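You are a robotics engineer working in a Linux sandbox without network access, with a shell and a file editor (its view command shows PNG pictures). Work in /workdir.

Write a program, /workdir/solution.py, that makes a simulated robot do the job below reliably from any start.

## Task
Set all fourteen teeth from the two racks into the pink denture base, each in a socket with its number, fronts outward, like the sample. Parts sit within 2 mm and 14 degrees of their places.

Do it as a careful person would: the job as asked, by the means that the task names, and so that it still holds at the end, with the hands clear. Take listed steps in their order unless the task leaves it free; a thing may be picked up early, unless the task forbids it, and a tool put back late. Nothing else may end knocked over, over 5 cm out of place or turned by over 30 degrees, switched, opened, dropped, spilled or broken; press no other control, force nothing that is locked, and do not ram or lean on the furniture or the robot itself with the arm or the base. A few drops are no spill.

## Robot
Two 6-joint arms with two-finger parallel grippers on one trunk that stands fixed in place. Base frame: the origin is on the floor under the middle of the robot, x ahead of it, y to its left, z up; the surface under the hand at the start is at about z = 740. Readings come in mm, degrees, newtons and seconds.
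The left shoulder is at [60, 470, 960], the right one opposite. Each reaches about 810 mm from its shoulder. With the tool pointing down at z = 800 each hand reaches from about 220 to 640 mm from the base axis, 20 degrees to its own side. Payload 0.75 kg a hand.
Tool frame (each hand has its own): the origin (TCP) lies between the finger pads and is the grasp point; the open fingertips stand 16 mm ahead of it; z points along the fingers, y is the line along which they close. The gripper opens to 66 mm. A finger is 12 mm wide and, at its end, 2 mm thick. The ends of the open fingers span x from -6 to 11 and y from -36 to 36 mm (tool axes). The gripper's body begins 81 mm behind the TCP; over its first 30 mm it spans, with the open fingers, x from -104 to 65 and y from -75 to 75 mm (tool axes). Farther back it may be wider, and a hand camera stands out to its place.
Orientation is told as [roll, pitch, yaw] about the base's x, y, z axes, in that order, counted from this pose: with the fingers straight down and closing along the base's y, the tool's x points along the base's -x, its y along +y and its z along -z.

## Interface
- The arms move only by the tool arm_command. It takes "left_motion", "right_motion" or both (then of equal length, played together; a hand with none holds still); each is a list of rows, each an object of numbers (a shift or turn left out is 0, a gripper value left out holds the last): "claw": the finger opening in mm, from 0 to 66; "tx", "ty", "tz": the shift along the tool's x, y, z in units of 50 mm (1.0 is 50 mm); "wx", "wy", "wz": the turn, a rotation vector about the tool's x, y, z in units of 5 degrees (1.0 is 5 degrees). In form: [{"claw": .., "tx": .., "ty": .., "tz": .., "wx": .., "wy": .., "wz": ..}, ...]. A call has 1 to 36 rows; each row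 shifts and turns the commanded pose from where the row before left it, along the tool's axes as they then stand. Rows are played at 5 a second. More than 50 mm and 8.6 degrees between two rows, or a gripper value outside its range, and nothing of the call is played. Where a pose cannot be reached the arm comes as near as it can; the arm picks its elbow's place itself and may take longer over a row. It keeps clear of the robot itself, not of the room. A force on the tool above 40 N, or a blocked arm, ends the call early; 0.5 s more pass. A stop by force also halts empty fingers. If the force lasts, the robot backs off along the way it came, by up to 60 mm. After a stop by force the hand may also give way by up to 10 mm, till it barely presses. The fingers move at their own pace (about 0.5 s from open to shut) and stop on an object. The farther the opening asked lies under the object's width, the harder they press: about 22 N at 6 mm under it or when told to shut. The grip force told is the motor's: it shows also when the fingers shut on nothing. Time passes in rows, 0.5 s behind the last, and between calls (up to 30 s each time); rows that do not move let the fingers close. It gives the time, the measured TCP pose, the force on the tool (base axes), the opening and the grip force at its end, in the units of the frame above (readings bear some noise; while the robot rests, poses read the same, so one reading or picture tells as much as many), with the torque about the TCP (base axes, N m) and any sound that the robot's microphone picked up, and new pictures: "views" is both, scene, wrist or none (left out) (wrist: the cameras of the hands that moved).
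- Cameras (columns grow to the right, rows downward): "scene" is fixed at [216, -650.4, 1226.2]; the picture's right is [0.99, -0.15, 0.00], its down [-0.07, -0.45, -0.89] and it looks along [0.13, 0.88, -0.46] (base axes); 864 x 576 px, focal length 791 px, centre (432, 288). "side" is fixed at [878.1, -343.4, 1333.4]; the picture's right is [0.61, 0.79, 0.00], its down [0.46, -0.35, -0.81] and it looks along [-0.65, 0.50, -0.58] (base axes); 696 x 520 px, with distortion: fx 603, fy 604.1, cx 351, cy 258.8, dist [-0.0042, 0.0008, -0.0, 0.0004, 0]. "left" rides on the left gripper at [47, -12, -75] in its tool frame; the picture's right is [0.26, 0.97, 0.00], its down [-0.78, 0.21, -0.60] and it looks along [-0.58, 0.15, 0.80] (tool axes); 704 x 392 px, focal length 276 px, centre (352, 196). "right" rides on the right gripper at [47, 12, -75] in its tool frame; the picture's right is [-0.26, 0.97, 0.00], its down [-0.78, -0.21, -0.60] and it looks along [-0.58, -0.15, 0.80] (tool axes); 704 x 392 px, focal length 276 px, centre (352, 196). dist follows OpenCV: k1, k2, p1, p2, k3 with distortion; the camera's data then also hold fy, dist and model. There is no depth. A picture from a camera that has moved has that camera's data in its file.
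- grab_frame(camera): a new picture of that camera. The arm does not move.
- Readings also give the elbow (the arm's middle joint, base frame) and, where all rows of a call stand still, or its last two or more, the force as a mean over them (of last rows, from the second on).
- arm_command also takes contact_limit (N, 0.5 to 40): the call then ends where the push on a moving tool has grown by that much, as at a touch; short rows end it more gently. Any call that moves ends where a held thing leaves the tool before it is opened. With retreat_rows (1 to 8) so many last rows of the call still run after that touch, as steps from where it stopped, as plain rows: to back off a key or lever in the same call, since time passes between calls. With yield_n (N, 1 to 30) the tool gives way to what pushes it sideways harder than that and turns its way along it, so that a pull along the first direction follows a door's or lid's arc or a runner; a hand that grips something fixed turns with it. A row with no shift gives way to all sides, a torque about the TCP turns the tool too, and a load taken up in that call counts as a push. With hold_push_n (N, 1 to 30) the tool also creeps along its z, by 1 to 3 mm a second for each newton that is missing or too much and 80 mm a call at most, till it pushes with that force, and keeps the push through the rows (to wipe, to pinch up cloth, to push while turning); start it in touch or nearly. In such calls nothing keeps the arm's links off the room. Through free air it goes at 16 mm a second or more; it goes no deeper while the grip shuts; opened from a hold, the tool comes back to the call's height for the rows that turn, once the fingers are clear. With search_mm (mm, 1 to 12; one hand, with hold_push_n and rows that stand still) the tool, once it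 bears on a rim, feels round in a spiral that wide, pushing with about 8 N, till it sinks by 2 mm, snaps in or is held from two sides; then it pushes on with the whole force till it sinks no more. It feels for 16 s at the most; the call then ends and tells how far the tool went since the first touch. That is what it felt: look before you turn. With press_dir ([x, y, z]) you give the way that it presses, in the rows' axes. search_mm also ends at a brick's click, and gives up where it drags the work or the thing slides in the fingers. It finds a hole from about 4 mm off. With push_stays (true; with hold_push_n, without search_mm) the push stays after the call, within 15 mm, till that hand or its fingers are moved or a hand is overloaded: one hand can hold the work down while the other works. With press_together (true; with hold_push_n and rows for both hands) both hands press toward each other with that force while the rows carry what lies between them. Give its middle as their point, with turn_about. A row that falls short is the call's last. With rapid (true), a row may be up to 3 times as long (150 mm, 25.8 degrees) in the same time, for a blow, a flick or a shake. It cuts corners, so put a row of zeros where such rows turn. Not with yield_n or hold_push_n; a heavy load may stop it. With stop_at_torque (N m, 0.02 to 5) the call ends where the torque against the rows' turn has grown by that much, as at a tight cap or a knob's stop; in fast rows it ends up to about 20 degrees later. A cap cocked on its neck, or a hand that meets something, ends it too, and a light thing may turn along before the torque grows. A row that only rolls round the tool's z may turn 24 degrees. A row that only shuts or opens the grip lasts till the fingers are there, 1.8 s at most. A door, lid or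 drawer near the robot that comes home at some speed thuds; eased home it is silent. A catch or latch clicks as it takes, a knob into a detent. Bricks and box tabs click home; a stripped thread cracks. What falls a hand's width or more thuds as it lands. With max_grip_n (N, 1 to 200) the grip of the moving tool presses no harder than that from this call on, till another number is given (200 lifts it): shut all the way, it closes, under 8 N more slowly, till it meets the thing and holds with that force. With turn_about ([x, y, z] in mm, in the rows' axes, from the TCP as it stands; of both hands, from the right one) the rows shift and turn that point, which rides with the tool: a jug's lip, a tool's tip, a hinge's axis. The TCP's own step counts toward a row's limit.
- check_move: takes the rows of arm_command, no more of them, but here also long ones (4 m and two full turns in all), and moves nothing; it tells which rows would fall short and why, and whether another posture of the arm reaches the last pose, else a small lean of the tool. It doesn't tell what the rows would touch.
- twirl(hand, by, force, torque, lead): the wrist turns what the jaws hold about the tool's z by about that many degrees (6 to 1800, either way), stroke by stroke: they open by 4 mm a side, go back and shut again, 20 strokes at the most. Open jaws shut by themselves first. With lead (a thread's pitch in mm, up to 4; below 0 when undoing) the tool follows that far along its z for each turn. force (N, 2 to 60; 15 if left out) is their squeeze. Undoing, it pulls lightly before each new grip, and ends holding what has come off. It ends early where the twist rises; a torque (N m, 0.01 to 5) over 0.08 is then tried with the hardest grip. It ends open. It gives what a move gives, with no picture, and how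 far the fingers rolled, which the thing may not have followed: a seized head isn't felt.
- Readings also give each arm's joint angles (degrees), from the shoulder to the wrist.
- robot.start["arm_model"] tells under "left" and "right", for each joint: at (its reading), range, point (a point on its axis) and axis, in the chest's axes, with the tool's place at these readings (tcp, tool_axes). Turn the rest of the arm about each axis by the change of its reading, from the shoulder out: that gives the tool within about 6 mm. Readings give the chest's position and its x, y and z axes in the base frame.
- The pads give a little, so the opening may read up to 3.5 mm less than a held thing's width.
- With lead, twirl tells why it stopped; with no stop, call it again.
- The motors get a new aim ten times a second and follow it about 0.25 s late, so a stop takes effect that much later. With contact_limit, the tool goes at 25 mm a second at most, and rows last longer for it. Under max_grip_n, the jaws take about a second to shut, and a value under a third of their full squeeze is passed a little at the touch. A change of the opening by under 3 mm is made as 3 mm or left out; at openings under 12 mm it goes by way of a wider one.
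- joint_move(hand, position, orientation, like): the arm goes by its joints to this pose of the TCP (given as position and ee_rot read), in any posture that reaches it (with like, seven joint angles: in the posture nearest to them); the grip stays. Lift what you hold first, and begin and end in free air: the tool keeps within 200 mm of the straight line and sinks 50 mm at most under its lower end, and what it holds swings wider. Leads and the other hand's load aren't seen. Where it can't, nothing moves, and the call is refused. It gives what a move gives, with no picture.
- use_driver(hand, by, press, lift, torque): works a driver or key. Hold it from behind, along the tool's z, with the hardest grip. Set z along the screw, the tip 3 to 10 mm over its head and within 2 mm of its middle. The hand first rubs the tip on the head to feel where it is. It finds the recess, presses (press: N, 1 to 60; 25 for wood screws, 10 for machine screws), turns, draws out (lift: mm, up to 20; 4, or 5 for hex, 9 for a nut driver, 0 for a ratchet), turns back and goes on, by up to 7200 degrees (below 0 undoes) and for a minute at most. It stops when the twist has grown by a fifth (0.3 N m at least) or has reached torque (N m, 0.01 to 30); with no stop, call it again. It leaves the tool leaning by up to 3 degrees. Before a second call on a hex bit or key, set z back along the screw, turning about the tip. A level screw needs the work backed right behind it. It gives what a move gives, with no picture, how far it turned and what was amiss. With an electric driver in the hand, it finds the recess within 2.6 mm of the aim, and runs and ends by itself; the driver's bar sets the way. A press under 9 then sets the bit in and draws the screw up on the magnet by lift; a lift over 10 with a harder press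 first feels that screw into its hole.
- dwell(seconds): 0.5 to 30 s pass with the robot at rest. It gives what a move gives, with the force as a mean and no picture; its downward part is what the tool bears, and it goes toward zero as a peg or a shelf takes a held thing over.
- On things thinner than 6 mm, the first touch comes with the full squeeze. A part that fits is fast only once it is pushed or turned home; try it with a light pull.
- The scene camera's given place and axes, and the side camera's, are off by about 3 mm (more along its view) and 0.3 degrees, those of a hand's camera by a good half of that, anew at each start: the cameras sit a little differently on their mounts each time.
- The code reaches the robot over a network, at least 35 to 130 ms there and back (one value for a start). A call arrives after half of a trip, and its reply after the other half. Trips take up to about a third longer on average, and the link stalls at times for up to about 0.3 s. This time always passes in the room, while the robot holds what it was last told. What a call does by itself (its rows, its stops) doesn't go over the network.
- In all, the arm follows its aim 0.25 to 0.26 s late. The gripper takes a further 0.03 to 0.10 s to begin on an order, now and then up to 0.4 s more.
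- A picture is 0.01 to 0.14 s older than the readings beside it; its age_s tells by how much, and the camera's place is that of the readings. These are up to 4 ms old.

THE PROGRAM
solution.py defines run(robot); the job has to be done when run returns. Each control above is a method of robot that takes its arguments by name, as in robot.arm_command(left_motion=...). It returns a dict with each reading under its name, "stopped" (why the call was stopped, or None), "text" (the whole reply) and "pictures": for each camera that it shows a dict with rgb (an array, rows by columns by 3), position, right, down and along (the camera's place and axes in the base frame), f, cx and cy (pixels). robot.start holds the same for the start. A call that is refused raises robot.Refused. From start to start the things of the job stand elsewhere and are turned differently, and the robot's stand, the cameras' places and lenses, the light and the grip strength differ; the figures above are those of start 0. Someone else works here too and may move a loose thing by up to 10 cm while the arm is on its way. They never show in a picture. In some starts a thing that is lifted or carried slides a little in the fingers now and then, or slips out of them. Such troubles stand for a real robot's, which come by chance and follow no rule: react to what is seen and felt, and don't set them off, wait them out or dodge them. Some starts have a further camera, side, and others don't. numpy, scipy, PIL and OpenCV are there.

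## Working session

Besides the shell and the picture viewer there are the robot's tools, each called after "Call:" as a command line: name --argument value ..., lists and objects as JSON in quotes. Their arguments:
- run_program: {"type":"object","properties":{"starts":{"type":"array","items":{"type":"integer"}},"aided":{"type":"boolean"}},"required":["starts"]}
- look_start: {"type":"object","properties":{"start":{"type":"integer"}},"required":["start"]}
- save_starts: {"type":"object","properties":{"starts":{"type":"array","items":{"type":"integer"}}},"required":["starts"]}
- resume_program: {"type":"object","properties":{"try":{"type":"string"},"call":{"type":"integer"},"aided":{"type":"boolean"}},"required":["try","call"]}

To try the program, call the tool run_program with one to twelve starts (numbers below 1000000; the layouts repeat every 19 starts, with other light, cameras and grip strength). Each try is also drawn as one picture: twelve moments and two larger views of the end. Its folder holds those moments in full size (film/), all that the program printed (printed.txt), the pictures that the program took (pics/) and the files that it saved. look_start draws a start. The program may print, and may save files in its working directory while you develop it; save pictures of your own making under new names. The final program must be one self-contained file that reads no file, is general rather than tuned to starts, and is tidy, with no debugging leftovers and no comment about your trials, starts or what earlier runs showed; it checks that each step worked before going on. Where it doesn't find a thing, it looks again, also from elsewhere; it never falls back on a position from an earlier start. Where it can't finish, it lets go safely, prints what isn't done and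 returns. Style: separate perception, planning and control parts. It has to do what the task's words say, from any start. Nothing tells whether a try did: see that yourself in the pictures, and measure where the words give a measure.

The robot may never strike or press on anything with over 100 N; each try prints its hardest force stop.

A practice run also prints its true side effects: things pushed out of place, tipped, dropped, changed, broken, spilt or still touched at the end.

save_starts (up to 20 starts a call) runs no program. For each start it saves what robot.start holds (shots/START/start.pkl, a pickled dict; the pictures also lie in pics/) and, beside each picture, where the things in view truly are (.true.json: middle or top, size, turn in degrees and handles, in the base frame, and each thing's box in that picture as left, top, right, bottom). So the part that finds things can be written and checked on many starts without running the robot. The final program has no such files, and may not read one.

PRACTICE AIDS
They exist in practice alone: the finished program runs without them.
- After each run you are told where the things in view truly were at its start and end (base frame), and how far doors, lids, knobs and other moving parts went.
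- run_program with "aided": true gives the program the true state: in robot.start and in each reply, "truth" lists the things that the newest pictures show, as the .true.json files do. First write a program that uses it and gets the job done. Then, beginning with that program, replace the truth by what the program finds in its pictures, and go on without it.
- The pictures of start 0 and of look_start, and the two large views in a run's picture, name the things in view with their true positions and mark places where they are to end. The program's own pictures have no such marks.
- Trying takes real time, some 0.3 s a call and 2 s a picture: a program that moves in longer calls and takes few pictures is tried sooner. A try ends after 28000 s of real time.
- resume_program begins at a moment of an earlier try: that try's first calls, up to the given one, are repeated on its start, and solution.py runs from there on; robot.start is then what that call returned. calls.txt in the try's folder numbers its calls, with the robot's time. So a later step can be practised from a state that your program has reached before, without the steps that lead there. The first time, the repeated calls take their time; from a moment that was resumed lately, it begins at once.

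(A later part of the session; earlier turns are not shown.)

```bash
cd /workdir; cat src/p_job.py
```

```text
# ======================================================================================
# Control: looking for the teeth and checking the base
# ======================================================================================

class Scout:
    """Uses the arms' cameras to keep what is known about the bench up to date."""

    def __init__(self, robot):
        self.arms = [Arm(robot, hand) for hand in ('left', 'right')]
        self.arm = self.arms[0]     # the arm at work; the other is parked
        self.bench = None
        self.decoys = []            # ivory spots that proved not to be teeth
        self.clue = None            # the place where a tooth has just gone missing
        self.searches = 0           # since a tooth was last picked up
        self.base_lost = False

    def use(self, arm):
        if arm is not self.arm:
            self.arm.park()
        self.arm = arm

    def use_nearest(self, place):
        """Take the arm nearest to a place, unless the one at work holds a tooth or is nearly as near."""
        if self.arm.claw:
            self.use(min(self.arms, key=lambda arm: gap(arm.chain.shoulder, place) - 25 * (arm is self.arm)))

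    # ---- The loose teeth

    def close_views(self, place, least):
        """Look at a place from one side after another, yielding the ivory spot there and the views that show it."""
        sightings, known = [], 1
        for joints in islice(viewpoints(self.arm, place, Ground(self.bench), 40), 9):
            view = self.arm.look_from(joints, 40)
            sightings.append((view, ivory_spots(view)))
            if len(sightings) >= 3 + 2 * len(spots_near(sightings, place, 14)):
                return
            spot, views = locate_spot(sightings, place)
            if len(views) > known and (len(views) >= least or len(sightings) >= least + 2):
                known = len(views)
                yield spot, views

    def examine(self, place, least=3, handicap=1.15):
        """Look closely at a place; a tooth recognised there joins the loose ones and is returned with its views."""
        bench, tooth, views = self.bench, None, []
        self.use_nearest(place)
        self.decoys.append(place)
        for spot, views in self.close_views(place, least):
            match, unexplained = recognise(views, spot, bench.handicaps(handicap), bench.surroundings(spot))
            tooth = match if unexplained < 0.4 else None
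            note('examined', match.shape.kind, match.middle, 'yaw %.0f tilt %.0f' % (yaw_of(match.frame), tilt_of(match.frame)), len(views), 'u %.2f lead %.2f' % (unexplained, match.lead), 'dz %.1f' % (spot[2] - SPOT_Z), true_of(match.middle))  #DEV
            if unexplained > 0.5 or (unexplained < 0.3 and match.lead > 1.25) or len(views) >= 6:
                break
        keep('examine', views=views, place=place, tooth=tooth)  #DEV
        if not views: note('nothing at', place)  #DEV
        for view in views:
            view.forget()
        if tooth:
            self.decoys.pop()
            bench.add(tooth)
        return tooth, views

    def examine_spots(self, sightings, least):
        """Examine the promising ivory spots of some views till no tooth is missing; the teeth found, with their views."""
        bench, found = self.bench, []
        places = bench.promising_spots(sightings, least)
        while places := [place for place in places if bench.missing_kinds() and all(
                gap(place, other) > 11 for other in self.decoys + [tooth.middle for tooth in bench.loose])]:
            distances = [gap(place, self.arm.tool[:3, 3]) for place in places[:len(bench.missing_kinds())]]
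            found.append(self.examine(places.pop(int(np.argmin(distances)))))
        return [(tooth, views) for tooth, views in found if tooth]

    def review(self):
        """Where more teeth of a kind are known than there can be, look at them all again; the least sure gives way."""
        bench = self.bench
        for kind in bench.surplus_kinds():
            for tooth in bench.on_table(kind):
                bench.loose.remove(tooth)
                self.examine(tooth.middle, 5, 1.0)
        for kind in bench.surplus_kinds():
            for tooth in sorted(bench.on_table(kind), key=lambda tooth: (not tooth.lies, tooth.lead))[:1]:
                bench.loose.remove(tooth)
                self.examine(tooth.middle, 5, 1.5)

    def take_stock(self):
        """Calibrate, map the table and recognise the teeth, which then serve to calibrate more finely."""
        for arm in self.arms:
            arm.jump(arm.parked)
        evidence, sightings = look_round(self.arms)
        bench = self.bench = Bench(evidence.base, *map_table([view for view, _ in sightings]))
        bench.places = [bench.base[:3, 3], *evidence.marks[bench.bareness()[map_cells(evidence.marks)] > 8]]
        note('base', evidence.base[:3, 3], yaw_of(evidence.base), len(bench.places))  #DEV
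        found = [(tooth, views) for tooth, views in self.examine_spots(sightings, 0.1) if tilt_of(tooth.frame) < 10]
        for tooth, views in found:
            evidence.add_mark(tooth.middle, (TABLE_Z + tooth.shape.height / 2, 0.1), views,
                              [view.project(tooth.middle) + offset for view, offset in zip(views, tooth.offsets)])
        evidence.calibrate()
        bench.base = evidence.base
        for (tooth, _), mark in zip(found[::-1], evidence.marks[::-1]):
            tooth.expected = shift(*mark - tooth.middle) @ tooth.expected
        self.clue = bench.base[:3, 3]
        note('base', evidence.base[:3, 3], yaw_of(evidence.base), 'missing', bench.missing_kinds())  #DEV
        keep('bench', racks=bench.racks, things=bench.things, base=evidence.base)  #DEV

    def search(self):
        """Look for the teeth that are not accounted for: near the last clue, on the base, and all over the table."""
        bench, clue, self.clue = self.bench, self.clue, None
        note('search', clue, bench.missing_kinds())  #DEV
        self.decoys = self.decoys * (self.searches == 0)
        self.searches += 1
        twist, least = (0, 100, -100)[self.searches % 3], 0.5 - 0.4 * self.searches
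        if clue is not None:
            self.use_nearest(clue)
            self.examine_spots([(view, ivory_spots(view)) for view in look_over(self.arm, clue)], least)
        if bench.missing_kinds():
            self.sort_out(list(islice(self.base_views(), 5)))
        for arm in sorted(self.arms, key=lambda arm: arm is not self.arm):
            if bench.missing_kinds():
                self.use(arm)
                self.examine_spots([(view, ivory_spots(view)) for view in survey(arm, twist)], least)
        self.review()

    def confirm(self, tooth):
        """Correct a loose tooth's pose by how the hand now sees it."""
        view, bench = self.arm.view(), self.bench
        match, unexplained = look_again(view, tooth, bench.surroundings(tooth.middle))
        note('confirm', 'u %.2f' % unexplained, match.change)  #DEV
        keep('confirm', views=[view], tooth=match)  #DEV
        if unexplained > (0.6 if bench.on_base(tooth.middle) else 0.38):
            bench.loose.remove(tooth)
            raise Trouble(f'the {tooth.shape.kind} is no longer where it was')
        tooth.expected, tooth.change = match.frame, np.zeros(6)

    # ---- The base

    def sight(self, view, others=(), focus=(0, 0)):
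        """The base's pose in a view that should show it."""
        base = track_base(view, self.bench.base, self.bench.filled, others, focus)
        if base is None:
            self.base_lost = True
            raise Trouble('the base is no longer where it was')
        self.bench.base = levelled(base)
        return base

    def refind_base(self):
        """Look for the base round its last place, then all over the table."""
        bench, place = self.bench, self.bench.base[:3, 3]
        self.use_nearest(place)
        for look in (partial(look_over, place=place), survey):
            base = base_among(look(self.arm), place, bench.filled)
            if base is not None:
                bench.base, self.base_lost = levelled(base), False
                note('base again', bench.base[:3, 3], yaw_of(bench.base))  #DEV
                return
        raise Trouble('the base was not found again')

    def base_views(self):
        """Views of the base, in its own frame, from one side after another."""
        self.use_nearest(self.bench.base[:3, 3])
        for joints in viewpoints(self.arm, self.bench.base[:3, 3], Ground(self.bench), WIDE_OPEN, 125, 0.36):
            view = self.arm.look_from(joints)
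            yield view.from_frame(self.sight(view))

    def in_order(self, views):
        """Whether some views, in the base's frame, show the last tooth right down, all others there, and none astray."""
        filled, last = self.bench.filled, self.bench.unchecked
        note('seats', len(views), last.name, seat_votes(views, last, filled), [(s.name, '%.2f' % crown_share(views, s, filled)) for s in filled if crown_share(views, s, filled) < 0.7])  #DEV
        return not (any(crown_share(views, socket, filled) < 0.45 for socket in filled) or find_strays(views, filled)
                    or (last in filled and seat_votes(views, last, filled) < 1.5))

    def inspect(self):
        """Look at the base till all on it is seen to be in order, or else sort out what is not."""
        bench, views = self.bench, []
        for view in islice(self.base_views(), 5):
            views.append(view)
            if len(views) >= (4 if bench.complete else 2) and self.in_order(views):
                break
        else:
            self.sort_out(views)
            self.clue = bench.base[:3, 3]
        keep('inspect', views=views, bases=[view.tool @ view.calibration.mount @ inverse(view.camera) for view in views], filled=[socket.name for socket in bench.filled])  #DEV
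        note('inspected', true_of(carry(bench.base @ bench.filled[-1].seat, (0, 0, 8))) if bench.filled else '')  #DEV
        bench.unchecked = None

    def sort_out(self, views):
        """Find out from some views, in the base's frame, which teeth on it are not seated and how they lie."""
        bench = self.bench
        bench.loose = [tooth for tooth in bench.loose if not bench.on_base(tooth.middle)]
        bench.filled = [socket for socket in bench.filled if not crown_share(views, socket, bench.filled) < 0.45]
        strays = find_strays(views, bench.filled)
        for socket in list(bench.filled):
            doubtful = socket is bench.unchecked and seat_votes(views, socket, bench.filled) < 0
            if doubtful or any(gap(place, socket.frame[:3, 3]) < 6 for place in strays):
                if tooth := unseated_tooth(views, socket, bench.filled):
                    note('UNSEATED', socket.name)  #DEV
                    bench.filled.remove(socket)
                    bench.add(replace(tooth, expected=bench.base @ tooth.expected))
        for on_plate in (False, True):
            for place in find_strays(views, bench.filled, on_plate):
                known = any(length(carry(bench.base, place) - tooth.middle) < 8 for tooth in bench.loose)
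                if not known and bench.missing_kinds():
                    self.recognise_on_base(views, place)

    def recognise_on_base(self, views, place):
        """Note the tooth that some views show at a place, both in the base's frame, if there is one."""
        bench, place = self.bench, carry(self.bench.base, place)
        views = [view.from_frame(inverse(bench.base)) for view in views]
        tooth, unexplained = recognise(views, place, bench.handicaps(1.5), bench.surroundings(place))
        note('STRAY', tooth.shape.kind, tooth.middle, 'yaw %.0f tilt %.0f' % (yaw_of(tooth.frame), tilt_of(tooth.frame)), 'u %.2f lead %.2f' % (unexplained, tooth.lead), true_of(tooth.middle))  #DEV
        if unexplained < 0.45:
            bench.add(tooth)


# ======================================================================================
# Control: the job
# ======================================================================================

class Job(Scout):
    """Sets the teeth one by one, checking each step and recovering from what goes wrong."""

    MOST_STEPS = 200
    MOST_SEARCHES = 4       # since a tooth was last picked up
    MOST_TROUBLES = 8       # in a row

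    def __init__(self, robot):
        super().__init__(robot)
        self.planner = None
        self.carrying = None        # the move of the tooth in the hand, with its hold as measured

    # ---- Taking a tooth

    def surround(self, tooth, hold):
        """Bring the open fingers down round a tooth: beside a lying one, till they touch what it lies on."""
        arm, goal = self.arm, carry(tooth.frame @ hold.tool, GRIP_POINT)
        above = 5 * tooth.lies * arm.slope(GRIP_POINT)
        arm.glide(shift(*above) @ tooth.frame @ hold.tool, 5)
        if tooth.lies:
            beside = arm.settle(GRIP_POINT, goal + above, 0.6, 1.5, arm.slope(GRIP_POINT))
            arm.sink(GRIP_POINT, goal[2] - 0.5, 3)
        else:
            beside = arm.settle(GRIP_POINT, goal, 0.6, 0.7)
        note('settled', carry(arm.tool, GRIP_POINT) - goal)  #DEV
        if beside > 1.6 or abs(carry(arm.tool, GRIP_POINT) - goal)[2] > (3.6 if tooth.lies else 1.6):
            raise Trouble(f'the fingers could not be brought round the {tooth.shape.kind}')

    def take(self, move):
        """Pick a loose tooth up."""
        arm, tooth, hold = move.arm, move.tooth, move.hold
        note('-----', tooth.shape.kind, tooth.middle, 'for', move.socket.name, arm.hand, 'lean %.0f skew %.0f' % (hold.lean, hold.skew), 'rolling' * bool(hold.rolling), 'w %.1f' % hold.width)  #DEV
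        self.use(arm)
        if arm.rows > 250:
            arm.park()
        self.bench.failures.append(tooth.frame @ hold.tool)
        arm.travel(arm.calibration.solve(shift(0, 0, 45) @ tooth.frame @ hold.tool), opening=hold.approach)
        arm.glide(shift(0, 0, 16) @ tooth.frame @ hold.tool, 12, look=True)
        self.confirm(tooth)
        self.surround(tooth, hold)
        self.confirm(tooth)
        tool = inverse(tooth.frame) @ arm.tool
        self.bench.loose.remove(tooth)
        arm.grip()
        hold = gripped(tooth.shape, tool, arm.opening)
        note('gripped', arm.opening, '%.1f %.1f' % (hold.width - PAD_GIVE, move.hold.width - PAD_GIVE))  #DEV
        if abs(arm.opening + PAD_GIVE - hold.width) > 2.2:
            raise Trouble(f'the fingers did not close properly on the {tooth.shape.kind}')
        self.carrying = replace(move, hold=hold)
        self.bench.failures.pop()
        self.searches = 0
        arm.rise(30, look=True)
        self.measure(arm.view(), 4 if tooth.lies else 1.5)

    def measure(self, view, doubt=1.5):
        """Update the hold of the tooth in the hand, whose tilt is in doubt by some degrees."""
        hold = self.carrying.hold
        if view.opening < EMPTY:
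            raise Trouble(f'the {hold.shape.kind} has left the fingers')
        match, unexplained = find_in_hand(view, hold.shape, inverse(hold.tool), doubt)
        note('in hand', 'u %.2f' % unexplained, match.change, 'tip', match.frame[:3, 3] - match.expected[:3, 3], 'w', view.opening, 'tilt %.0f' % tilt_of(view.tool @ match.frame), true_of(carry(view.tool @ match.frame, (0, 0, hold.shape.height / 2)), True))  #DEV
        keep('hand', views=[view], tooth=match)  #DEV
        if unexplained < 0.4:
            self.carrying.hold = Hold(hold.shape, inverse(match.frame), view.opening + PAD_GIVE)

    # ---- Putting it down

    def lay_down(self, frame):
        """Lower the tooth in the hand till it touches the table, and let go; where it then is."""
        arm, hold = self.arm, self.carrying.hold
        note('put down', frame[:3, 3], 'yaw %.0f tilt %.0f' % (yaw_of(frame), tilt_of(frame)))  #DEV
        surface = carry(frame, hold.shape.surface)
        foot = carry(inverse(frame @ hold.tool), surface[surface[:, 2].argmin()])
        arm.travel(arm.calibration.solve(shift(0, 0, 45) @ frame @ hold.tool))
        arm.glide(shift(0, 0, 5) @ frame @ hold.tool, 12)
        arm.sink(foot, surface[:, 2].min() - 0.5, press=1, further=2.5)
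        arm.rest()
        place = carry(arm.tool @ inverse(hold.tool), (0, 0, 10))
        note('down', carry(arm.tool, foot), 'tilt %.1f' % tilt_of(arm.tool @ inverse(hold.tool)))  #DEV
        self.carrying = None
        arm.release(10)
        arm.rise(40)
        return place

    def put_down(self, frame):
        """Put the tooth in the hand on the table, and see how it has come to rest."""
        place = self.lay_down(frame)
        tooth, _ = self.examine(place)
        self.clue = None if tooth else place

    # ---- Setting it in

    def line_up(self, mouth):
        """Measure tooth and base, and bring the one over a mouth of the other; the base's pose, or None."""
        arm, bench, socket = self.arm, self.bench, self.carrying.socket
        joints = base_lookout(arm, arm.calibration.solve(bench.base @ mouth @ self.carrying.hold.tool)[5], bench)
        if joints is None:
            return None
        view = arm.look_from(joints)
        self.measure(view)
        base, hold = self.sight(view), self.carrying.hold
        note('free', '%.2f' % crown_share([view.from_frame(base)], socket, bench.filled))  #DEV
        if crown_share([view.from_frame(base)], socket, bench.filled) > 0.6:
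            bench.unchecked = socket
            return None
        if strain([arm], shift(0, 0, 15) @ base @ mouth @ hold.tool)[0] == np.inf:
            return None
        arm.travel(arm.calibration.solve(shift(0, 0, 24) @ base @ mouth @ hold.tool))
        arm.glide(shift(0, 0, 14) @ base @ mouth @ hold.tool, look=True)
        view = arm.view()
        base = self.sight(view, [(hold.shape, inverse(base) @ arm.tool @ inverse(hold.tool))], socket.frame[:3, 3])
        keep('hover', views=[view], base=base, held=inverse(hold.tool), socket=socket.name)  #DEV
        return base

    def enter(self, base, mouth):
        """Lower the tooth in the hand into a mouth, feeling round if it lands on the rim; whether it is in."""
        arm, hold, misses = self.arm, self.carrying.hold, []
        tip, centre = inverse(hold.tool)[:3, 3], (base @ mouth)[:3, 3]
        shut, parted = room_to_sink(hold, mouth, self.bench.filled)
        arm.settle(tip, centre + 14 * UP, 0.9, 3)
        opening = arm.opening
        while len(misses) < 4 and abs(arm.opening - opening) < 1:
            above = next_aim(misses) + 4.5 * arm.slope(tip) - 0.4 * (arm.slope(tip) - UP)
            arm.glide(shift(*above) @ base @ mouth @ hold.tool, 4)
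            arm.settle(tip, centre + above, 0.35, 2.3, arm.slope(tip))
            start = carry(arm.tool, tip) - centre  #DEV
            arm.sink(tip, centre[2] - np.clip(shut + 0.5, 3, 6))
            offset = carry(arm.tool, tip) - centre
            note('sunk', start, '->', offset, 'room %.1f %.1f' % (shut, parted), arm.opening)  #DEV
            if -offset[2] > np.clip(shut - 1, 2.2, 3.4):
                arm.settle(tip, centre - min(-offset[2], max(parted - 0.5, 2.8)) * UP, 1.3, 1.0, tries=3)
                note('letting go', carry(arm.tool, tip) - centre)  #DEV
                keep('deep', views=[arm.view()], base=base, held=inverse(hold.tool), socket=self.carrying.socket.name)  #DEV
                return True
            misses.append(offset)
        arm.rise(25)
        return False

    def set_in(self, mouth):
        """Try to set the tooth in the hand into a mouth of its socket."""
        move = self.carrying
        base = self.line_up(mouth)
        move.patience -= 1 if base is None else 2
        if base is not None:
            self.bench.unchecked = move.socket
            if self.enter(base, mouth):
                self.carrying = None
                self.bench.filled.append(move.socket)
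                self.arm.release(RELEASE)
                self.arm.rise(26, 7)

    def deliver(self):
        """Bring the tooth in the hand to its socket, or else to a place where it can be taken better."""
        mouth, rest = self.planner.destination(self.carrying)
        if mouth is None:
            self.put_down(rest)
        else:
            self.set_in(mouth)

    # ---- The whole

    def withdraw(self):
        """Bring the arms back into free air.  Fingers that are not known to carry a tooth open first."""
        arm = self.arm
        self.clue = carry(arm.tool, FINGERTIP)
        if arm.opening < EMPTY:
            self.carrying = None
        with suppress(Trouble, arm.robot.Refused):
            arm.rest(0 if self.carrying else arm.claw or arm.opening + 8)
        for arm in self.arms:
            with suppress(Trouble, arm.robot.Refused):
                if carry(arm.tool, FINGERTIP)[2] < TRAVEL_Z + 20:
                    arm.rise(40)
            with suppress(Trouble, arm.robot.Refused):
                arm.park()

    def step(self):
        """Do the next thing; False when there is nothing more to do."""
        bench = self.bench
        if self.planner is None:
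            self.take_stock()
            self.planner = Planner(self.arms, self.bench)
            self.review()
        elif self.base_lost:
            self.refind_base()
        elif self.carrying:
            self.deliver()
        elif bench.unchecked:
            self.inspect()
        elif bench.complete:
            return False
        elif self.clue is not None and bench.missing_kinds():
            self.search()
        elif bench.loose and (move := self.planner.next_move()):
            self.clue = None
            self.take(move)
        elif self.searches < self.MOST_SEARCHES:
            bench.loose = []
            self.search()
        else:
            return False
        return True

    def work(self):
        troubles = 0
        for _ in range(self.MOST_STEPS):
            try:
                if troubles >= self.MOST_TROUBLES or not self.step():
                    break
                troubles = 0
            except (Trouble, self.arm.robot.Refused) as trouble:
                note('TROUBLE', trouble)  #DEV
                print(f'Recovering: {trouble}.')
                troubles += 1
                self.withdraw()

    def finish(self):
        """Leave the hands empty and clear, and tell what is not done."""
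        if self.carrying:
            with suppress(Trouble, self.arm.robot.Refused):
                self.lay_down(self.carrying.tooth.frame)
        self.withdraw()
        done = [socket for socket in self.bench.filled if socket is not self.bench.unchecked] if self.bench else []
        rest = ', '.join(socket.name for socket in SOCKETS if socket not in done)
        print(f'Not done: no tooth is seen to be set in socket {rest}.' if rest else 'All fourteen teeth are set.')


def run(robot):
    job = Job(robot)
    job.work()
    job.finish()
```

```bash
cd /workdir; cat src/m_arm.py src/n_survey.py
```

```text
# ======================================================================================
# Control: one arm
# ======================================================================================

TRAVEL_Z = RIM_Z + 34       # the gripper crosses the table no lower than this


class Trouble(Exception):
    """A step did not work."""


class Arm:
    """Moves one arm to true poses in spite of the sag and friction of its joints.

    Friction holds a joint still until its aim is a dead band away.  So a joint that is to
    move is aimed that much beyond its goal, and every move ends with all aims set back to
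    the middles of their bands, where nothing creeps.
    """

    SAG = np.array([0, 0.0030, 0.0015, 0, 0, 0])        # degrees for each millimetre of lever
    BAND = np.array([0.15, 1.33, 0.38, 0.14, 0.20, 0.16])
    BIAS = np.array([0, -0.1, -0.05, 0, 0.03, 0])
    LEEWAY = np.array([0.06, 0.22, 0.15, 0.1, 0.12, 0.1])       # by how much bands and biases may be relearnt

    def __init__(self, robot, hand):
        self.robot, self.hand = robot, hand
        self.chain = Chain(robot.start['arm_model'][hand], np.array(robot.start['chest position']))
        self.parked = np.array([np.copysign(10, -self.chain.shoulder[1]), 0, 108, 0, 72, 0])
        self.band, self.bias = self.BAND, self.BIAS
        self.claw = WIDE_OPEN       # the opening last asked for
        self.read(robot.start)
        self.aim = self.measured
        self.rows = 0               # since the aim was last known exactly; it drifts a little with each
        self.calibration = Calibration(self.chain, inverse(self.measured) @ camera_pose(robot.start['pictures'][hand]))

    @property
    def tool(self):
        return self.calibration.tool(self.joints)

    def read(self, reply):
        rotation = Rotation.from_euler('xyz', reply[f'{self.hand}_ee_rot'], degrees=True).as_matrix()
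        self.measured = pose(rotation, reply[f'{self.hand}_position']) @ FINGERS_DOWN
        self.joints = self.chain.solve(self.measured)
        self.opening, self.force = reply[f'{self.hand}_width'], reply[f'{self.hand}_force']
        self.reply = reply

    def view(self):
        """The view of the hand's camera from where it stands."""
        picture = (self.reply.get('pictures') or {}).get(self.hand)
        if picture is None:
            picture = self.robot.grab_frame(camera=self.hand)['pictures'][self.hand]
        return View(picture, self.calibration, self.joints, self.opening)

    def jump(self, joints):
        """Go by the robot's own joint move, which also makes its aim known exactly."""
        aim = self.chain.tool(joints)
        angles = Rotation.from_matrix((aim @ inverse(FINGERS_DOWN))[:3, :3]).as_euler('xyz', degrees=True)
        self.read(self.robot.joint_move(hand=self.hand, position=aim[:3, 3].tolist(), orientation=angles.tolist()))
        self.aim, self.rows = aim, 0

    def play(self, aims, opening=None, look=False, **options):
        """Send a row for each set of joint aims; an opening goes with the first."""
        most_mm, most_degrees = (140, 24) if options.get('rapid') else (48, 8.2)
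        rows = []
        for aim in self.chain.tool(np.array(aims)):
            step = step_of(inverse(self.aim) @ aim)
            count = int(max(length(step[:3]) / most_mm, length(step[3:]) / most_degrees)) + 1
            for index in range(count):
                travel = step[:3] @ motion(step * index / count)[:3, :3]
                values = np.r_[travel / 50, step[3:] / 5] / count
                rows.append(dict(zip(('tx', 'ty', 'tz', 'wx', 'wy', 'wz'), values.tolist())))
            self.aim = aim
        self.rows += len(rows)
        if opening is not None:
            rows[0]['claw'] = self.claw = min(float(opening), WIDE_OPEN)
        while rows:
            part, rows = rows[:36], rows[36:]
            views = 'wrist' if look and not rows else 'none'
            self.read(self.robot.arm_command(**{f'{self.hand}_motion': part}, views=views, **options))
            if self.reply['stopped']:
                self.aim = self.measured
                raise Trouble(f"the {self.hand} arm stopped: {self.reply['stopped']}")

    def resting_aim(self, joints):
        return joints - self.SAG * self.chain.levers(joints) - self.bias

    def learn(self, goal, way):
        """Correct the bands and biases by how the joints, going some way, have missed a goal."""
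        miss = np.clip(self.joints - goal, -0.4, 0.4)
        self.bias = self.BIAS + np.clip(self.bias - self.BIAS + np.where(way, 0.12, 0.3) * miss, -self.LEEWAY, self.LEEWAY)
        self.band = self.BAND + np.clip(self.band - self.BAND - 0.08 * way * miss, -self.LEEWAY, self.LEEWAY)

    def follow(self, path, **options):
        """Pass through a list of joint angles and come to rest at the last."""
        aims, previous, way = [], self.joints, np.zeros(6)
        for joints in path:
            way = np.where(np.abs(joints - previous) > 0.02, np.sign(joints - previous), way)
            aims.append(self.resting_aim(joints) + way * self.band)
            previous = joints
        self.play(aims + [aims[-1], self.resting_aim(path[-1])], **options)
        if not options.get('rapid'):
            self.learn(path[-1], way)

    def travel(self, goal, **options):
        """Swing to some joint angles, over all that is on the table."""
        distance = length(self.chain.tool(goal)[:3, 3] - self.measured[:3, 3])
        count = int(max(distance / 45, np.abs(goal - self.joints).max() / 16)) + 3
        share = (1 - np.cos(np.linspace(0, np.pi, count + 1)[1:, None])) / 2
        path = self.joints + share * (goal - self.joints)
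        outline = np.vstack([finger_points(max(self.opening, options.get('opening', 0))), BODY_POINTS])
        for joints in path[:-1]:
            heights = carry(self.calibration.tool(joints), outline)[:, 2]
            joints[1] += max(TRAVEL_Z - heights.min(), 0) / self.chain.jacobian(joints, outline[heights.argmin()])[1, 2]
        self.follow(path, rapid=True, **options)

    def look_from(self, joints, opening=WIDE_OPEN):
        """The view from some joint angles; the fingers open unless they hold a tooth."""
        self.travel(joints, look=True, **({'opening': opening} if self.claw else {}))
        return self.view()

    def park(self):
        """Fold away on the arm's own side."""
        if np.abs(self.joints - self.parked).max() > 8:
            self.travel(self.parked)
            self.jump(self.parked)

    def glide(self, goal, pace=10.0, **options):
        """Take the tool straight to a true pose, pace millimetres to the row."""
        start = self.tool
        step = step_of(inverse(start) @ goal)
        count = int(max(length(step[:3]) / pace, length(step[3:]) / 6)) + 1
        path = self.calibration.solve(start @ np.array([motion(step * index / count) for index in range(1, count + 1)]))
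        self.follow(np.clip(path, *Chain.UTMOST), **options)

    def rise(self, height, pace=10.0, **options):
        self.glide(shift(0, 0, height) @ self.tool, pace, **options)

    def nudge(self, change):
        """Turn some joints a little while friction holds the others."""
        goal, way = np.clip(self.joints + change, *Chain.UTMOST), np.sign(change)
        rest = self.resting_aim(goal)
        self.play([rest + way * self.band] * 2 + [rest])
        self.learn(goal, way)

    def slope(self, point):
        """The way a point of the tool goes for each millimetre that the shoulder alone lifts it."""
        swing = self.chain.jacobian(self.joints, point)[1]
        return swing / swing[2]

    def sink(self, point, level, press=5.0, further=0.0):
        """Lower a point of the tool to a level by the shoulder alone, which keeps it on a known line.

        It stops short where it bears on something, with its aim press millimetres further down.
        Meeting nothing, it feels its way further down by small steps.
        """
        shoulder, rate = np.eye(6)[1], -self.chain.jacobian(self.joints, point)[1, 2]
        aim, asked = self.resting_aim(self.joints) + shoulder * self.band, carry(self.tool, point)[2]
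        for most in (np.inf, 3, 3, 3, 3, 3):
            height, bears = carry(self.tool, point)[2], self.force[2] > 5.2
            note('  sink', '%.1f %.1f F%.1f' % (height - level, asked - level, self.force[2]))  #DEV
            if height < level - further + 0.7 or height - asked > (press if bears else press + 3):
                break
            step = np.clip(height - level, 1.2, most)
            aim, asked = aim + shoulder * step / rate, asked - step
            self.play([aim] * 2)

    def settle(self, point, target, level, height, along=UP, tries=12):
        """Bring a point of the tool within height of a target, and within level of a line through it.

        Returns by how much it is left off that line.
        """
        start = self.joints
        for remaining in range(tries, -1, -1):
            error = target - carry(self.tool, point)
            beside = (error - along * error[2])[:2]
            if not remaining or np.abs(self.joints - start).max() > 4 or (length(beside) <= level and abs(error[2]) <= height):
                return length(beside)
            swings = self.chain.jacobian(self.joints, point)
            flat = (swings - along * swings[:, 2:])[:, :2]
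            second = max((4, 3, 2), key=lambda joint: abs(np.linalg.det(unit(flat[[0, joint]]))) + (0.25 * joint - 1))
            if abs(error[2]) > 0.8 * height:
                used, angles = [0, 1, second], np.linalg.solve(swings[[0, 1, second]].T, error)
            else:
                used, angles = [0, second], np.linalg.solve(flat[[0, second]].T, beside)
            change = np.zeros(6)
            change[used] = np.clip(angles * (np.abs(angles) * length(swings[used]) > 0.6 * level), -3, 3)
            self.nudge(change)

    def rest(self, opening=None):
        """Stop pressing on anything; with an opening, move the fingers alone."""
        self.play([self.resting_aim(self.joints)] * 2, opening)

    def grip(self):
        self.rest(0)

    def release(self, by):
        self.rest(self.opening + by)


# ======================================================================================
# Control: looking round and calibrating
# ======================================================================================

# Ways to face a place from many sides: distance, lean, side lean and spin of the hand.
STATIONS = ((70, 0, 0, 0), (50, 0, 0, -75), (45, 0, 22, -150), (45, 24, 0, -95),
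            (40, 20, -20, -10), (45, 0, -24, 80), (50, 0, 0, 155), (45, 26, 18, 60))


def survey(arm, twist=0):
    """Views of the part of the table that an arm reaches; a twist of the hand gives other ones."""
    views, inward = [], -np.sign(arm.chain.shoulder[1])
    for azimuth, radius, lean, spin in ((14, 370, 0, 20), (12, 540, 0, -30), (26, 600, 14, 25), (32, 450, 0, -50),
                                        (45, 350, -8, 10), (56, 480, 0, -25), (44, 590, 10, 0)):
        tool = (shift(*arm.chain.shoulder[:2], TABLE_Z + 150) @ turn('z', inward * azimuth) @ shift(radius, 0, 0)
                @ turn('y', 180 - lean) @ turn('z', inward * (spin + twist)))
        views.append(arm.look_from(arm.calibration.solve(tool)))
    return views


def look_over(arm, place):
    """Views of the table all round a place."""
    stations = (face(arm, np.r_[place[:2], TABLE_Z], 135, 0, 0, spin) for spin in (0, -110, 110, 55))
    return [arm.look_from(joints) for joints in stations if joints is not None]


def circle_base(arm, near):
    """Look at the base from many sides: the matched rims and the base's pose in each view."""
    sightings, place, failures = [], np.r_[near[:2], RIM_Z], 0
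    for distance, lean, side_lean, spin in STATIONS:
        joints = face(arm, place, distance if sightings else 70, lean, side_lean, spin)
        if joints is not None and (sightings or failures < 3):
            view = arm.look_from(joints)
            base, agreement = sight_base(view, place, 90)
            note('circle', arm.hand, '%.2f' % agreement, None if base is None else base[:3, 3])  #DEV
            if agreement > 0.4:
                sightings.append((rim_edges(view, base, 1.5), base))
                place = np.r_[base[:2, 3], base[2, 3] if len(sightings) > 1 else max(base[2, 3], RIM_Z)]
            else:
                failures += 1
                place = place if sightings or base is None else np.r_[base[:2, 3], RIM_Z]
            view.forget()
    arm.park()
    return sightings


def find_base(arms, views):
    """Let the arms circle each pink thing until one proves to be the base; its sightings."""
    places, tried = [], []
    for view in views:
        places += pink_places(view)
        view.forget()
    for place in sorted(places, key=lambda place: abs(place[1])):
        if all(gap(place, other) > 60 for other in tried):
            tried.append(place)
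            nearer, further = sorted(arms, key=lambda arm: gap(arm.chain.shoulder, place))
            sightings = circle_base(nearer, place)
            if sightings:
                return sightings + circle_base(further, sightings[0][1][:3, 3])
    raise Trouble('the pink base was not found')


def calibrate_on_teeth(evidence, sightings):
    """Add to the evidence the ivory spots on which most of some (view, pixels) agree."""
    for radius in (10, 6, 4):
        for view, _ in sightings:
            view.relocate()
        marks, votes, chances, spots = gather_spots(sightings, radius)
        sure = (votes >= 3) & (votes > 0.5 * chances)
        numbers = np.cumsum(sure) - 1
        evidence.marks, evidence.levels = marks[sure], [(SPOT_Z, 1.0)] * sure.sum()
        evidence.spots = [(view, numbers[which[sure[which]]], pixels[sure[which]]) for view, which, pixels in spots]
        evidence.calibrate()


def tie_in(arm, evidence, sightings):
    """Calibrate an arm that cannot reach the base on the teeth that the other arm has seen; its further sightings."""
    calibrate_on_teeth(evidence, [(view, pixels) for view, pixels in sightings if view.calibration is not arm.calibration])
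    shoulder, others = arm.chain.shoulder, evidence.spots
    toward = np.mean(sorted(evidence.marks, key=partial(gap, shoulder))[:4], axis=0) - shoulder
    place = np.r_[shoulder[:2] + unit(toward[:2]) * min(length(toward[:2]), 540), RIM_Z]
    stations = (face(arm, place, *station) for station in STATIONS)
    further = [(view, ivory_spots(view)) for view in (arm.look_from(joints) for joints in stations if joints is not None)]
    arm.park()
    own = [(view, pixels) for view, pixels in sightings + further if view.calibration is arm.calibration]
    for reach in (50, 25, 12):
        for view, _ in own:
            view.relocate()
        evidence.spots = others + [(view, *pair_spots(view, pixels, evidence.marks, reach)) for view, pixels in own]
        note('tied', reach, [len(which) for _, which, _ in evidence.spots[len(others):]], len(evidence.marks))  #DEV
        evidence.calibrate()
    return further


def look_round(arms):
    """Calibrate both arms.  Returns the evidence for that, and the ivory spots in all views."""
    evidence, views = Evidence(), []
    for arm in arms:
        own = survey(arm)
        arm.park()
        for reach in (14, 5, 2):
            fingers = [finger_edges(view, reach) for view in own[1:5]]
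            Evidence(fingers).calibrate()
        for view in own:
            view.forget()
        evidence.fingers += fingers
        views += own
    for view in views:
        view.relocate()
    sightings = find_base(arms, views)
    evidence.rims = [edges for edges, _ in sightings]
    evidence.base = levelled(sightings[0][1])
    evidence.calibrate()
    seen = [(view, ivory_spots(view)) for view in views + [edges.view for edges in evidence.rims]]
    counts = Counter(edges.view.calibration for edges in evidence.rims)
    further = min(arms, key=lambda arm: counts[arm.calibration])
    if counts[further.calibration] < 3:
        seen += tie_in(further, evidence, seen)
    calibrate_on_teeth(evidence, seen)
    misfits = [np.median(np.abs(edges.errors(inverse(evidence.base) @ edges.view.camera))) for edges in evidence.rims]
    note('rims', np.array(misfits) * 10, 'marks', len(evidence.marks))  #DEV
    if np.percentile(misfits, 80) > 2:
        raise Trouble('the views of the base do not agree')
    return evidence, seen
```

```bash
cd /workdir; export OMP_NUM_THREADS=1; cat src/a_head.py src/b_parts.py src/bb_teeth.py; python3 dev/h6.py 015_start12 128 143 | cut -c1-220
```

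```text
"""Set fourteen teeth into the numbered sockets of the pink denture base.

Each arm first calibrates its joints and hand camera against its own fingers, the base and
the teeth.  Every tooth is then recognised by fitting shape models to close views, taken by
the crown, measured again in the fingers, lowered into its socket and checked there.

Units are millimetres and degrees.  A pose is a 4 x 4 matrix; most helpers also take stacks of them.
"""
from collections import Counter
from contextlib import suppress
from copy import copy
from dataclasses import dataclass, field, replace
from functools import cached_property, partial
from itertools import islice

import cv2
import numpy as np
from scipy import ndimage
from scipy.optimize import least_squares, linear_sum_assignment
from scipy.spatial.transform import Rotation

# ======================================================================================
# Geometry
# ======================================================================================

UP = np.array([0.0, 0.0, 1.0])


def pose(rotation=np.eye(3), position=(0, 0, 0)):
    count = np.broadcast_shapes(np.shape(rotation)[:-2], np.shape(position)[:-1])
    result = np.zeros(count + (4, 4))
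    result[..., :3, :3], result[..., :3, 3], result[..., 3, 3] = rotation, position, 1
    return result


def shift(x, y, z):
    return pose(position=(x, y, z))


def turn(axis, degrees):
    """The pose of a turn about 'x', 'y' or 'z'."""
    angle = np.radians(degrees)
    a, b = {'x': (1, 2), 'y': (2, 0), 'z': (0, 1)}[axis]
    result = np.tile(np.eye(4), np.shape(angle) + (1, 1))
    result[..., a, a] = result[..., b, b] = np.cos(angle)
    result[..., b, a] = np.sin(angle)
    result[..., a, b] = -np.sin(angle)
    return result


def motion(step):
    """The pose of a shift step[:3] with the rotation vector step[3:]."""
    return pose(cv2.Rodrigues(np.radians(np.asarray(step[3:], float)))[0], step[:3])


def step_of(change):
    """The inverse of motion()."""
    return np.r_[change[:3, 3], Rotation.from_matrix(change[:3, :3]).as_rotvec(degrees=True)]


def inverse(frame):
    return pose(frame[..., :3, :3].swapaxes(-1, -2), -(frame[..., None, :3, 3] @ frame[..., :3, :3])[..., 0, :])


def carry(frame, points):
    """Points given in a frame, seen from outside it."""
    origin = frame[..., :3, 3] if np.ndim(points) == 1 else frame[..., None, :3, 3]
    return np.asarray(points) @ frame[..., :3, :3].swapaxes(-1, -2) + origin


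def standing(x, y, z, yaw):
    return shift(x, y, z) @ turn('z', yaw)


def heading(vector):
    return np.degrees(np.arctan2(vector[..., 1], vector[..., 0]))


def yaw_of(frame):
    return heading(frame[..., :2, 0] + frame[..., 1::-1, 1] * [1, -1])


def tilt_of(frame):
    return np.degrees(np.arccos(np.clip(frame[..., 2, 2], -1, 1)))


def wrap(degrees):
    return (degrees + 180) % 360 - 180


def length(vectors):
    return np.linalg.norm(vectors, axis=-1)


def unit(vectors):
    return vectors / np.maximum(length(vectors), 1e-9)[..., None]


def gap(a, b):
    """The level distance between two points."""
    return length(np.asarray(a)[..., :2] - np.asarray(b)[..., :2])


FINGERS_DOWN = turn('y', 180)


class Chain:
    """One arm's links.  Joints: azimuth, shoulder, elbow, forearm roll, wrist pitch, spin."""

    AXES = 'zyyzyz'
    PLANNED = np.array([[-120, -70, 20, -100, 16, -169], [120, 78, 150, 100, 120, 169]])
    UTMOST = np.array([[-124, -74, 10, -104, 8, -173], [124, 79.5, 154, 104, 124, 173]])    # just inside the stops

    def __init__(self, model, chest):
        points = np.array(model['point'])
        shoulder, elbow, wrist = points[1], points[3], points[5]
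        self.shoulder = shoulder + chest
        self.upper, self.fore = length(elbow - shoulder), length(wrist - elbow)
        self.hand = length(np.array(model['tcp']) - wrist)

    def frames(self, joints):
        """The frames behind the six joints, then the tool's; joints may be an array of rows."""
        frame, frames = shift(*self.shoulder), []
        for index, link in enumerate((0, self.upper, self.fore, 0, 0, self.hand)):
            frames.append(frame @ turn(self.AXES[index], joints[..., index]))
            frame = frames[-1] @ shift(0, 0, link)
        return frames + [frame]

    def tool(self, joints):
        return self.frames(joints)[-1]

    def jacobian(self, joints, point):
        """How far a point of the tool moves for each degree of each joint: (..., joint, xyz)."""
        *frames, tool = self.frames(joints)
        place = tool[..., :3, :3] @ point + tool[..., :3, 3]
        swings = [np.cross(frame[..., :3, 'xyz'.index(axis)], place - frame[..., :3, 3])
                  for frame, axis in zip(frames, self.AXES)]
        return np.radians(np.stack(swings, axis=-2))

    def levers(self, joints):
        """The lever of the gripper's weight about each joint."""
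        return -np.degrees(self.jacobian(joints, np.array([0.0, 0.0, -100.0]))[..., 2])

    def solve(self, tool):
        """The joints for a tool pose; beyond reach, those of the stretched arm."""
        wrist = tool[..., :3, 3] - self.hand * tool[..., :3, 2] - self.shoulder
        cosine = (length(wrist) ** 2 - self.upper ** 2 - self.fore ** 2) / (2 * self.upper * self.fore)
        elbow = np.arccos(np.clip(cosine, -1, 1))
        shoulder = (np.arctan2(length(wrist[..., :2]), wrist[..., 2])
                    - np.arctan2(self.fore * np.sin(elbow), self.upper + self.fore * np.cos(elbow)))
        azimuth, shoulder, elbow = heading(wrist), np.degrees(shoulder), np.degrees(elbow)
        rest = turn('y', -shoulder - elbow) @ turn('z', -azimuth) @ tool
        return np.stack([azimuth, shoulder, elbow, heading(rest[..., :, 2]), tilt_of(rest),
                         heading(rest[..., 2, :2] * [-1, 1])], -1)

    def allows(self, joints):
        return np.all((joints > self.PLANNED[0]) & (joints < self.PLANNED[1]), axis=-1)


# ======================================================================================
# Shapes of the parts
# ======================================================================================

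TABLE_Z = 740.0
RIM_Z = TABLE_Z + 64.5      # the level of the sockets' rims
BASE_RADIUS = 50.0
PALATE_DEPTH = 9.5          # below the rims; the plate round the gum is lower still
RACK_Z = TABLE_Z + 13
SOCKET_DEPTH = 7.4
ROOT_LENGTH = 8.0
CROWN = np.array([0.0, 0.0, 12.0])      # the middle of a crown, from the tip of its root

# One side of the arch, sockets 1 to 7, in the base's frame (origin level with the rims,
# front toward -y): x, y, yaw, depth, width at the front and at the back, kind of tooth.
SOCKET_TABLE = (
    (4.36, -23.98, 11.8, 5.66, 6.45, 3.73, 'central incisor'),
    (11.60, -21.02, 33.0, 4.99, 5.01, 2.95, 'lateral incisor'),
    (17.04, -16.00, 51.1, 6.22, 5.55, 3.45, 'canine'),
    (21.05, -9.55, 63.5, 6.83, 4.31, 4.31, 'premolar'),
    (23.89, -2.76, 70.9, 6.83, 4.31, 4.31, 'premolar'),
    (26.12, 5.82, 79.5, 8.05, 7.10, 7.10, 'molar'),
    (27.36, 16.11, 85.6, 8.05, 7.10, 7.10, 'molar'),
)
GUM_WIDTH = 13.5
GUM_END = (27.5, 23.0)

# One finger, in the tool's frame with y counted from its gripping edge: three corners of the
# tip, then the same three edges further back.
FINGER = np.array([[9.21, 0.0, 15.71], [9.21, 1.54, 15.71], [-0.68, 0.0, 15.71],
                   [14.62, 2.31, -10.0], [14.62, 11.98, -10.0], [-9.48, 2.31, -10.0]])
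FINGERTIP = np.array([4.3, 0.0, 15.7])      # the middle between the two tips
GRIP_POINT = FINGERTIP - (0, 0, 1.5)
WIDE_OPEN = 66.0
EMPTY = 1.5         # shut fingers that read less than this hold nothing
PAD_GIVE = 1.2      # by how much the opening reads less than a held tooth's width


def finger_corners(opening, side):
    return (FINGER + [0, opening / 2, 0]) * [1, side, 1]


def outline_fingers():
    """Points all over the outside of the shut fingers, and the side that each is on."""
    heights = np.array([15.7, 13, 10, 6, 0, -10, -20, -33, -46, -62])
    sections = [np.interp(-heights, (-15.7, 10, 20, 46, 62), limits) for limits in
                ((-0.7, -9.5, -14, -24, -24), (9.2, 14.6, 18, 26, 26), (0, 2.3, 3, 5, 5), (1.5, 12, 18, 32, 36))]
    rows = np.array([(x, side * y, z, 0, side, 0) for z, low, high, inner, outer in zip(heights, *sections)
                     for x in np.linspace(low, high, 7) for y in (inner, outer) for side in (1, -1)])
    return rows[:, :3], rows[:, 3:]


FINGER_POINTS, FINGER_SIDES = outline_fingers()
# Points on the undersides of the rest of the gripper: its rail, its camera, and the box at its back.
BODY_POINTS = np.array([(x, y, -68) for x in (-30, -10, 10, 30) for y in np.linspace(-76, 76, 9)]
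                       + [(x, y, z) for x, z in ((42, -70), (54, -63), (65, -73), (-55, -110), (-80, -108), (-104, -103))
                          for y in (-23, 0, 23)], float)


def finger_points(opening):
    return FINGER_POINTS + np.asarray(opening)[..., None, None] / 2 * FINGER_SIDES


@dataclass(eq=False)
class Socket:
    name: str
    kind: str
    frame: np.ndarray       # in the base's frame, like the tooth's but level with the rim
    rim: np.ndarray         # four corners, anticlockwise, in the base's frame

    @property
    def seat(self):
        """The pose of a seated tooth in the base's frame."""
        return self.frame @ shift(0, 0, -SOCKET_DEPTH)

    def holds(self, frame):
        """Whether a tooth that is seen in some pose in the base's frame is seated here."""
        return length(carry(frame, CROWN) - carry(self.seat, CROWN) - 0.5 * UP) < 2.2 and tilt_of(frame) < 25


def make_sockets():
    """The sockets in their order along the arch."""
    sockets = []
    for side, label in ((-1, 'left'), (1, 'right')):
        for number, (x, y, yaw, depth, front, back, kind) in list(enumerate(SOCKET_TABLE, 1))[::side]:
            frame = standing(side * x, y, 0, side * yaw)
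            rim = np.array([[-front, -depth, 0], [front, -depth, 0], [back, depth, 0], [-back, depth, 0]]) / 2
            sockets.append(Socket(f'{number} {label}', kind, frame, carry(frame, rim)))
    return sockets


SOCKETS = make_sockets()
GUM_LINE = np.array([(-GUM_END[0], GUM_END[1], 0), *(socket.frame[:3, 3] for socket in SOCKETS), (*GUM_END, 0)])


# Each crown is a blend of lumps with hollows cut out of it.  Both are rounded boxes: the middle's
# y and z, half width, half depth, height below and above the middle, squareness of the level and
# of the upright section, and how y leans with z.
CROWNS = {
    'central incisor': (
        [(-0.05, 11.94, 3.14, 2.84, 5.87, 3.37, 2.93, 3.29, 0.07),
         (-1.09, 13.44, 3.45, 1.09, 4.14, 3.3, 3.3, 2.75, -0.07)],
        [(3.33, 15.35, 5.09, 3.35, 6.56, 4.26, 2.99, 2.57, -0.13)]),
    'lateral incisor': (
        [(0.2, 11.84, 2.39, 3.04, 5.19, 3.31, 2.91, 3.54, 0.13),
         (-1.18, 13.48, 2.57, 1, 3.61, 2.79, 3.51, 2.91, 0.02)],
        [(4.58, 14.22, 4.85, 4.38, 5.72, 4.59, 2.95, 2.3, -0.14)]),
    'canine': (
        [(-0.32, 10.45, 3.03, 3.34, 4.24, 5.68, 2.31, 2.22, -0.11),
         (-0.87, 11.8, 3.07, 2.37, 4.54, 5.86, 2.34, 2.35, -0.08)],
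        [(3.03, 16.64, 4.11, 2.2, 5.58, 3.59, 2.74, 2.5, -0.11)]),
    'premolar': (
        [(0, 11.17, 2.96, 4.1, 4.31, 4.53, 2.63, 2.69, 0)],
        [(0, 18.81, 100, 3.69, 5, 5, 1, 1, 0)]),
    'molar': (
        [(0, 11.34, 4.49, 4.89, 4.54, 4.38, 2.97, 3.18, 0)],
        [(0, 18.77, 100, 5.44, 5, 5, 1, 1, 0),
         (0, 19.5, 6.63, 100, 5, 5, 1, 1, 0)]),
}
ROOT_PLAY = (1.12, 0.22)        # how far the root lies inside its socket's rim, at its tip and top


def rounded_box(x, y, z, numbers):
    """About how far the points of a grid are from the surface of a lump."""
    middle_y, middle_z, wide, deep, below, above, level, upright, lean = numbers
    y, z = y - middle_y - lean * (z - middle_z), z - middle_z
    size = (np.abs(x / wide) ** level + np.abs(y / deep) ** level) ** (upright / level)
    size = (size + np.abs(z / np.where(z < 0, below, above)) ** upright) ** (1 / upright)
    return (size - 1) / (length(np.stack(np.gradient(size, Shape.STEP), -1)) + 1e-3)


class Shape:
    """A kind of tooth.  Its frame is at the root's tip, with z up and the front toward -y."""

    STEP = 0.25
    CORNER = np.array([-6.5, -7.0, -1.5])
    COUNTS = np.array([53, 57, 87])

    def __init__(self, kind, lumps, hollows, cut=0.0):
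        """cut is how much of the root is left out."""
        self.kind = kind
        self.period = 180 if 'molar' in kind else 360       # the turn after which it looks the same
        x, y, z = np.ix_(*[low + self.STEP * np.arange(count) for low, count in zip(self.CORNER, self.COUNTS)])
        crown = -0.35 * np.logaddexp.reduce([-rounded_box(x, y, z, lump) / 0.35 for lump in lumps])
        for hollow in hollows:
            crown = 0.1 * np.logaddexp(crown / 0.1, -rounded_box(x, y, z, hollow) / 0.1)
        depth, front, back = next(row[3:6] for row in SOCKET_TABLE if row[6] == kind)
        slant = (back - front) / depth / 2
        sides = np.maximum((np.abs(x) - (front + back) / 4 - slant * y) / np.hypot(1, slant), np.abs(y) - depth / 2)
        walls = np.maximum(sides + np.interp(z, (0, ROOT_LENGTH), ROOT_PLAY), z - ROOT_LENGTH)
        self.distances = np.maximum(np.minimum(crown, walls), cut - z).astype(np.float32)
        normals = unit(np.stack(np.gradient(self.distances), -1))
        shelter = ndimage.gaussian_filter(np.clip(0.5 - self.distances / self.STEP, 0, 1), 1.0 / self.STEP)
        self.table = np.concatenate([self.distances[..., None], normals, shelter[..., None]], -1).reshape(-1, 5)

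    @cached_property
    def surface(self):
        """Points all over the tooth."""
        cells = np.argwhere(np.abs(self.distances[::2, ::2, ::2]) < self.STEP) * 2
        values = self.table[np.ravel_multi_index(cells.T, self.COUNTS)]
        return self.CORNER + cells * self.STEP - values[:, :1] * values[:, 1:4]

    @cached_property
    def height(self):
        return self.surface[:, 2].max()

    def cells(self, points):
        return np.clip((points - self.CORNER) / self.STEP, 0, self.COUNTS - 1.001)

    def lookup(self, points):
        """For each point: its distance from the surface, the normal, and how sheltered it is."""
        cells = self.cells(points)
        whole = cells.astype(int)
        strides = np.array([self.COUNTS[1] * self.COUNTS[2], self.COUNTS[2], 1])
        values = self.table[(np.indices((2, 2, 2)).T @ strides)[..., None] + whole @ strides]
        for share in (cells - whole).T[::-1, :, None].astype(np.float32):
            values = values[0] + share * (values[1] - values[0])
        return values

    def trace(self, origins, directions):
        """Follow rays: which come near the tooth, and how far it is to their first and deepest points."""
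        with np.errstate(divide='ignore'):
            ends = (np.array([self.CORNER + 1, self.CORNER + self.COUNTS * self.STEP - 1])[:, None] - origins) / directions
        near, far = ends.min(0).max(1), ends.max(0).min(1)
        rays = np.flatnonzero(far > near)
        origins, directions, near, far = origins[rays], directions[rays], near[rays], far[rays]

        def distances(along):
            cells = (self.cells(origins + along[..., None] * directions) + 0.5).astype(int)
            return self.distances[cells[..., 0], cells[..., 1], cells[..., 2]]

        along, first = near, near
        least = np.full(len(rays), 9.0)
        deepest = near
        for _ in range(22):
            distance = distances(along)
            first = np.where((distance < least) & (least > 0.0), along, first)
            deepest, least = np.where(distance < least, along, deepest), np.minimum(distance, least)
            along = np.minimum(along + np.maximum(0.85 * distance, 0.5), far)
        keep = least < 0.8
        rays, origins, directions, first, deepest = (item[keep] for item in (rays, origins, directions, first, deepest))
        for step in (0.4, 0.2):
            trials = deepest + np.array([[-step], [0], [step]])
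            values = self.lookup((origins + trials[..., None] * directions).reshape(-1, 3))[:, 0].reshape(3, -1)
            deepest = trials[values.argmin(0), np.arange(len(rays))]
        return rays, first, deepest


SHAPES = {kind: Shape(kind, *crown) for kind, crown in CROWNS.items()}
SEATED_SHAPES = {kind: Shape(kind, *crown, cut=SOCKET_DEPTH) for kind, crown in CROWNS.items()}


128 grab_frame
129 r 2 mm [1.20 0.00] 7.8 tip [503.70 -9.50 811.50] low 809.2 body 859 w 7.4 F [0.00 0.00 -1.00] 
130 r 6 mm [24.10 6.50 6.50 6.50]  tip [504.80 -8.40 836.40] low 834.2 body 884 w 7.4 F [7.00 9.00 -1.00] 
131 r 5 mm [16.80 5.80 36.10 0.00] 66.0 tip [513.00 -0.40 835.50] low 833.1 body 879 w 65.9 F [-8.00 -5.00 -1.00] 
132 r 11 mm [17.90 4.00 3.80 3.40] 66.0 tip [497.40 5.70 830.80] low 827.6 body 856 w 65.9 F [-4.00 -4.00 0.00] 
133 r 15 mm [23.10 25.70 41.70 53.50]  tip [335.40 -425.00 962.80] low 962.2 body 1041 w 65.9 F [-2.00 1.00 1.00] 
134 joint_move
135 l 15 mm [9.10 13.20 21.40 28.80] 15.184553089872772 tip [543.90 221.00 787.10] low 783.7 body 836 w 15.0 F [0.00 -1.00 -0.00] 
136 l 5 mm [20.70 9.60 9.60 0.00]  tip [545.80 218.40 759.60] low 756.2 body 809 w 15.0 F [-5.00 3.00 0.00] 
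137 l 5 mm [13.80 4.00 4.00 0.00]  tip [546.00 216.80 746.80] low 743.4 body 796 w 15.0 F [4.00 -2.00 -1.00] 
138 l 2 mm [19.00 0.00]  tip [545.50 217.10 745.10] low 741.8 body 795 w 14.7 F [-2.00 0.00 8.00] 
139 grab_frame
140 l 2 mm [16.70 0.00] 0.0 tip [544.40 217.40 742.70] low 742.1 body 792 w 0.0 F [9.00 -6.00 -2.00] 
141 l 2 mm [2.60 0.00] 8.0 tip [545.90 219.60 743.70] low 741.7 body 793 w 7.7 F [11.00 -7.00 2.00] 
142 l 7 mm [19.70 8.00 8.00 12.30]  tip [545.40 219.40 784.80] low 782.7 body 834 w 8.0 F [4.00 -2.00 -0.00] 
143 l 15 mm [68.80 13.10 21.10 27.40]  tip [344.80 419.40 963.10] low 962.7 body 1039 w 8.0 F [-1.00 0.00 0.00] 
```

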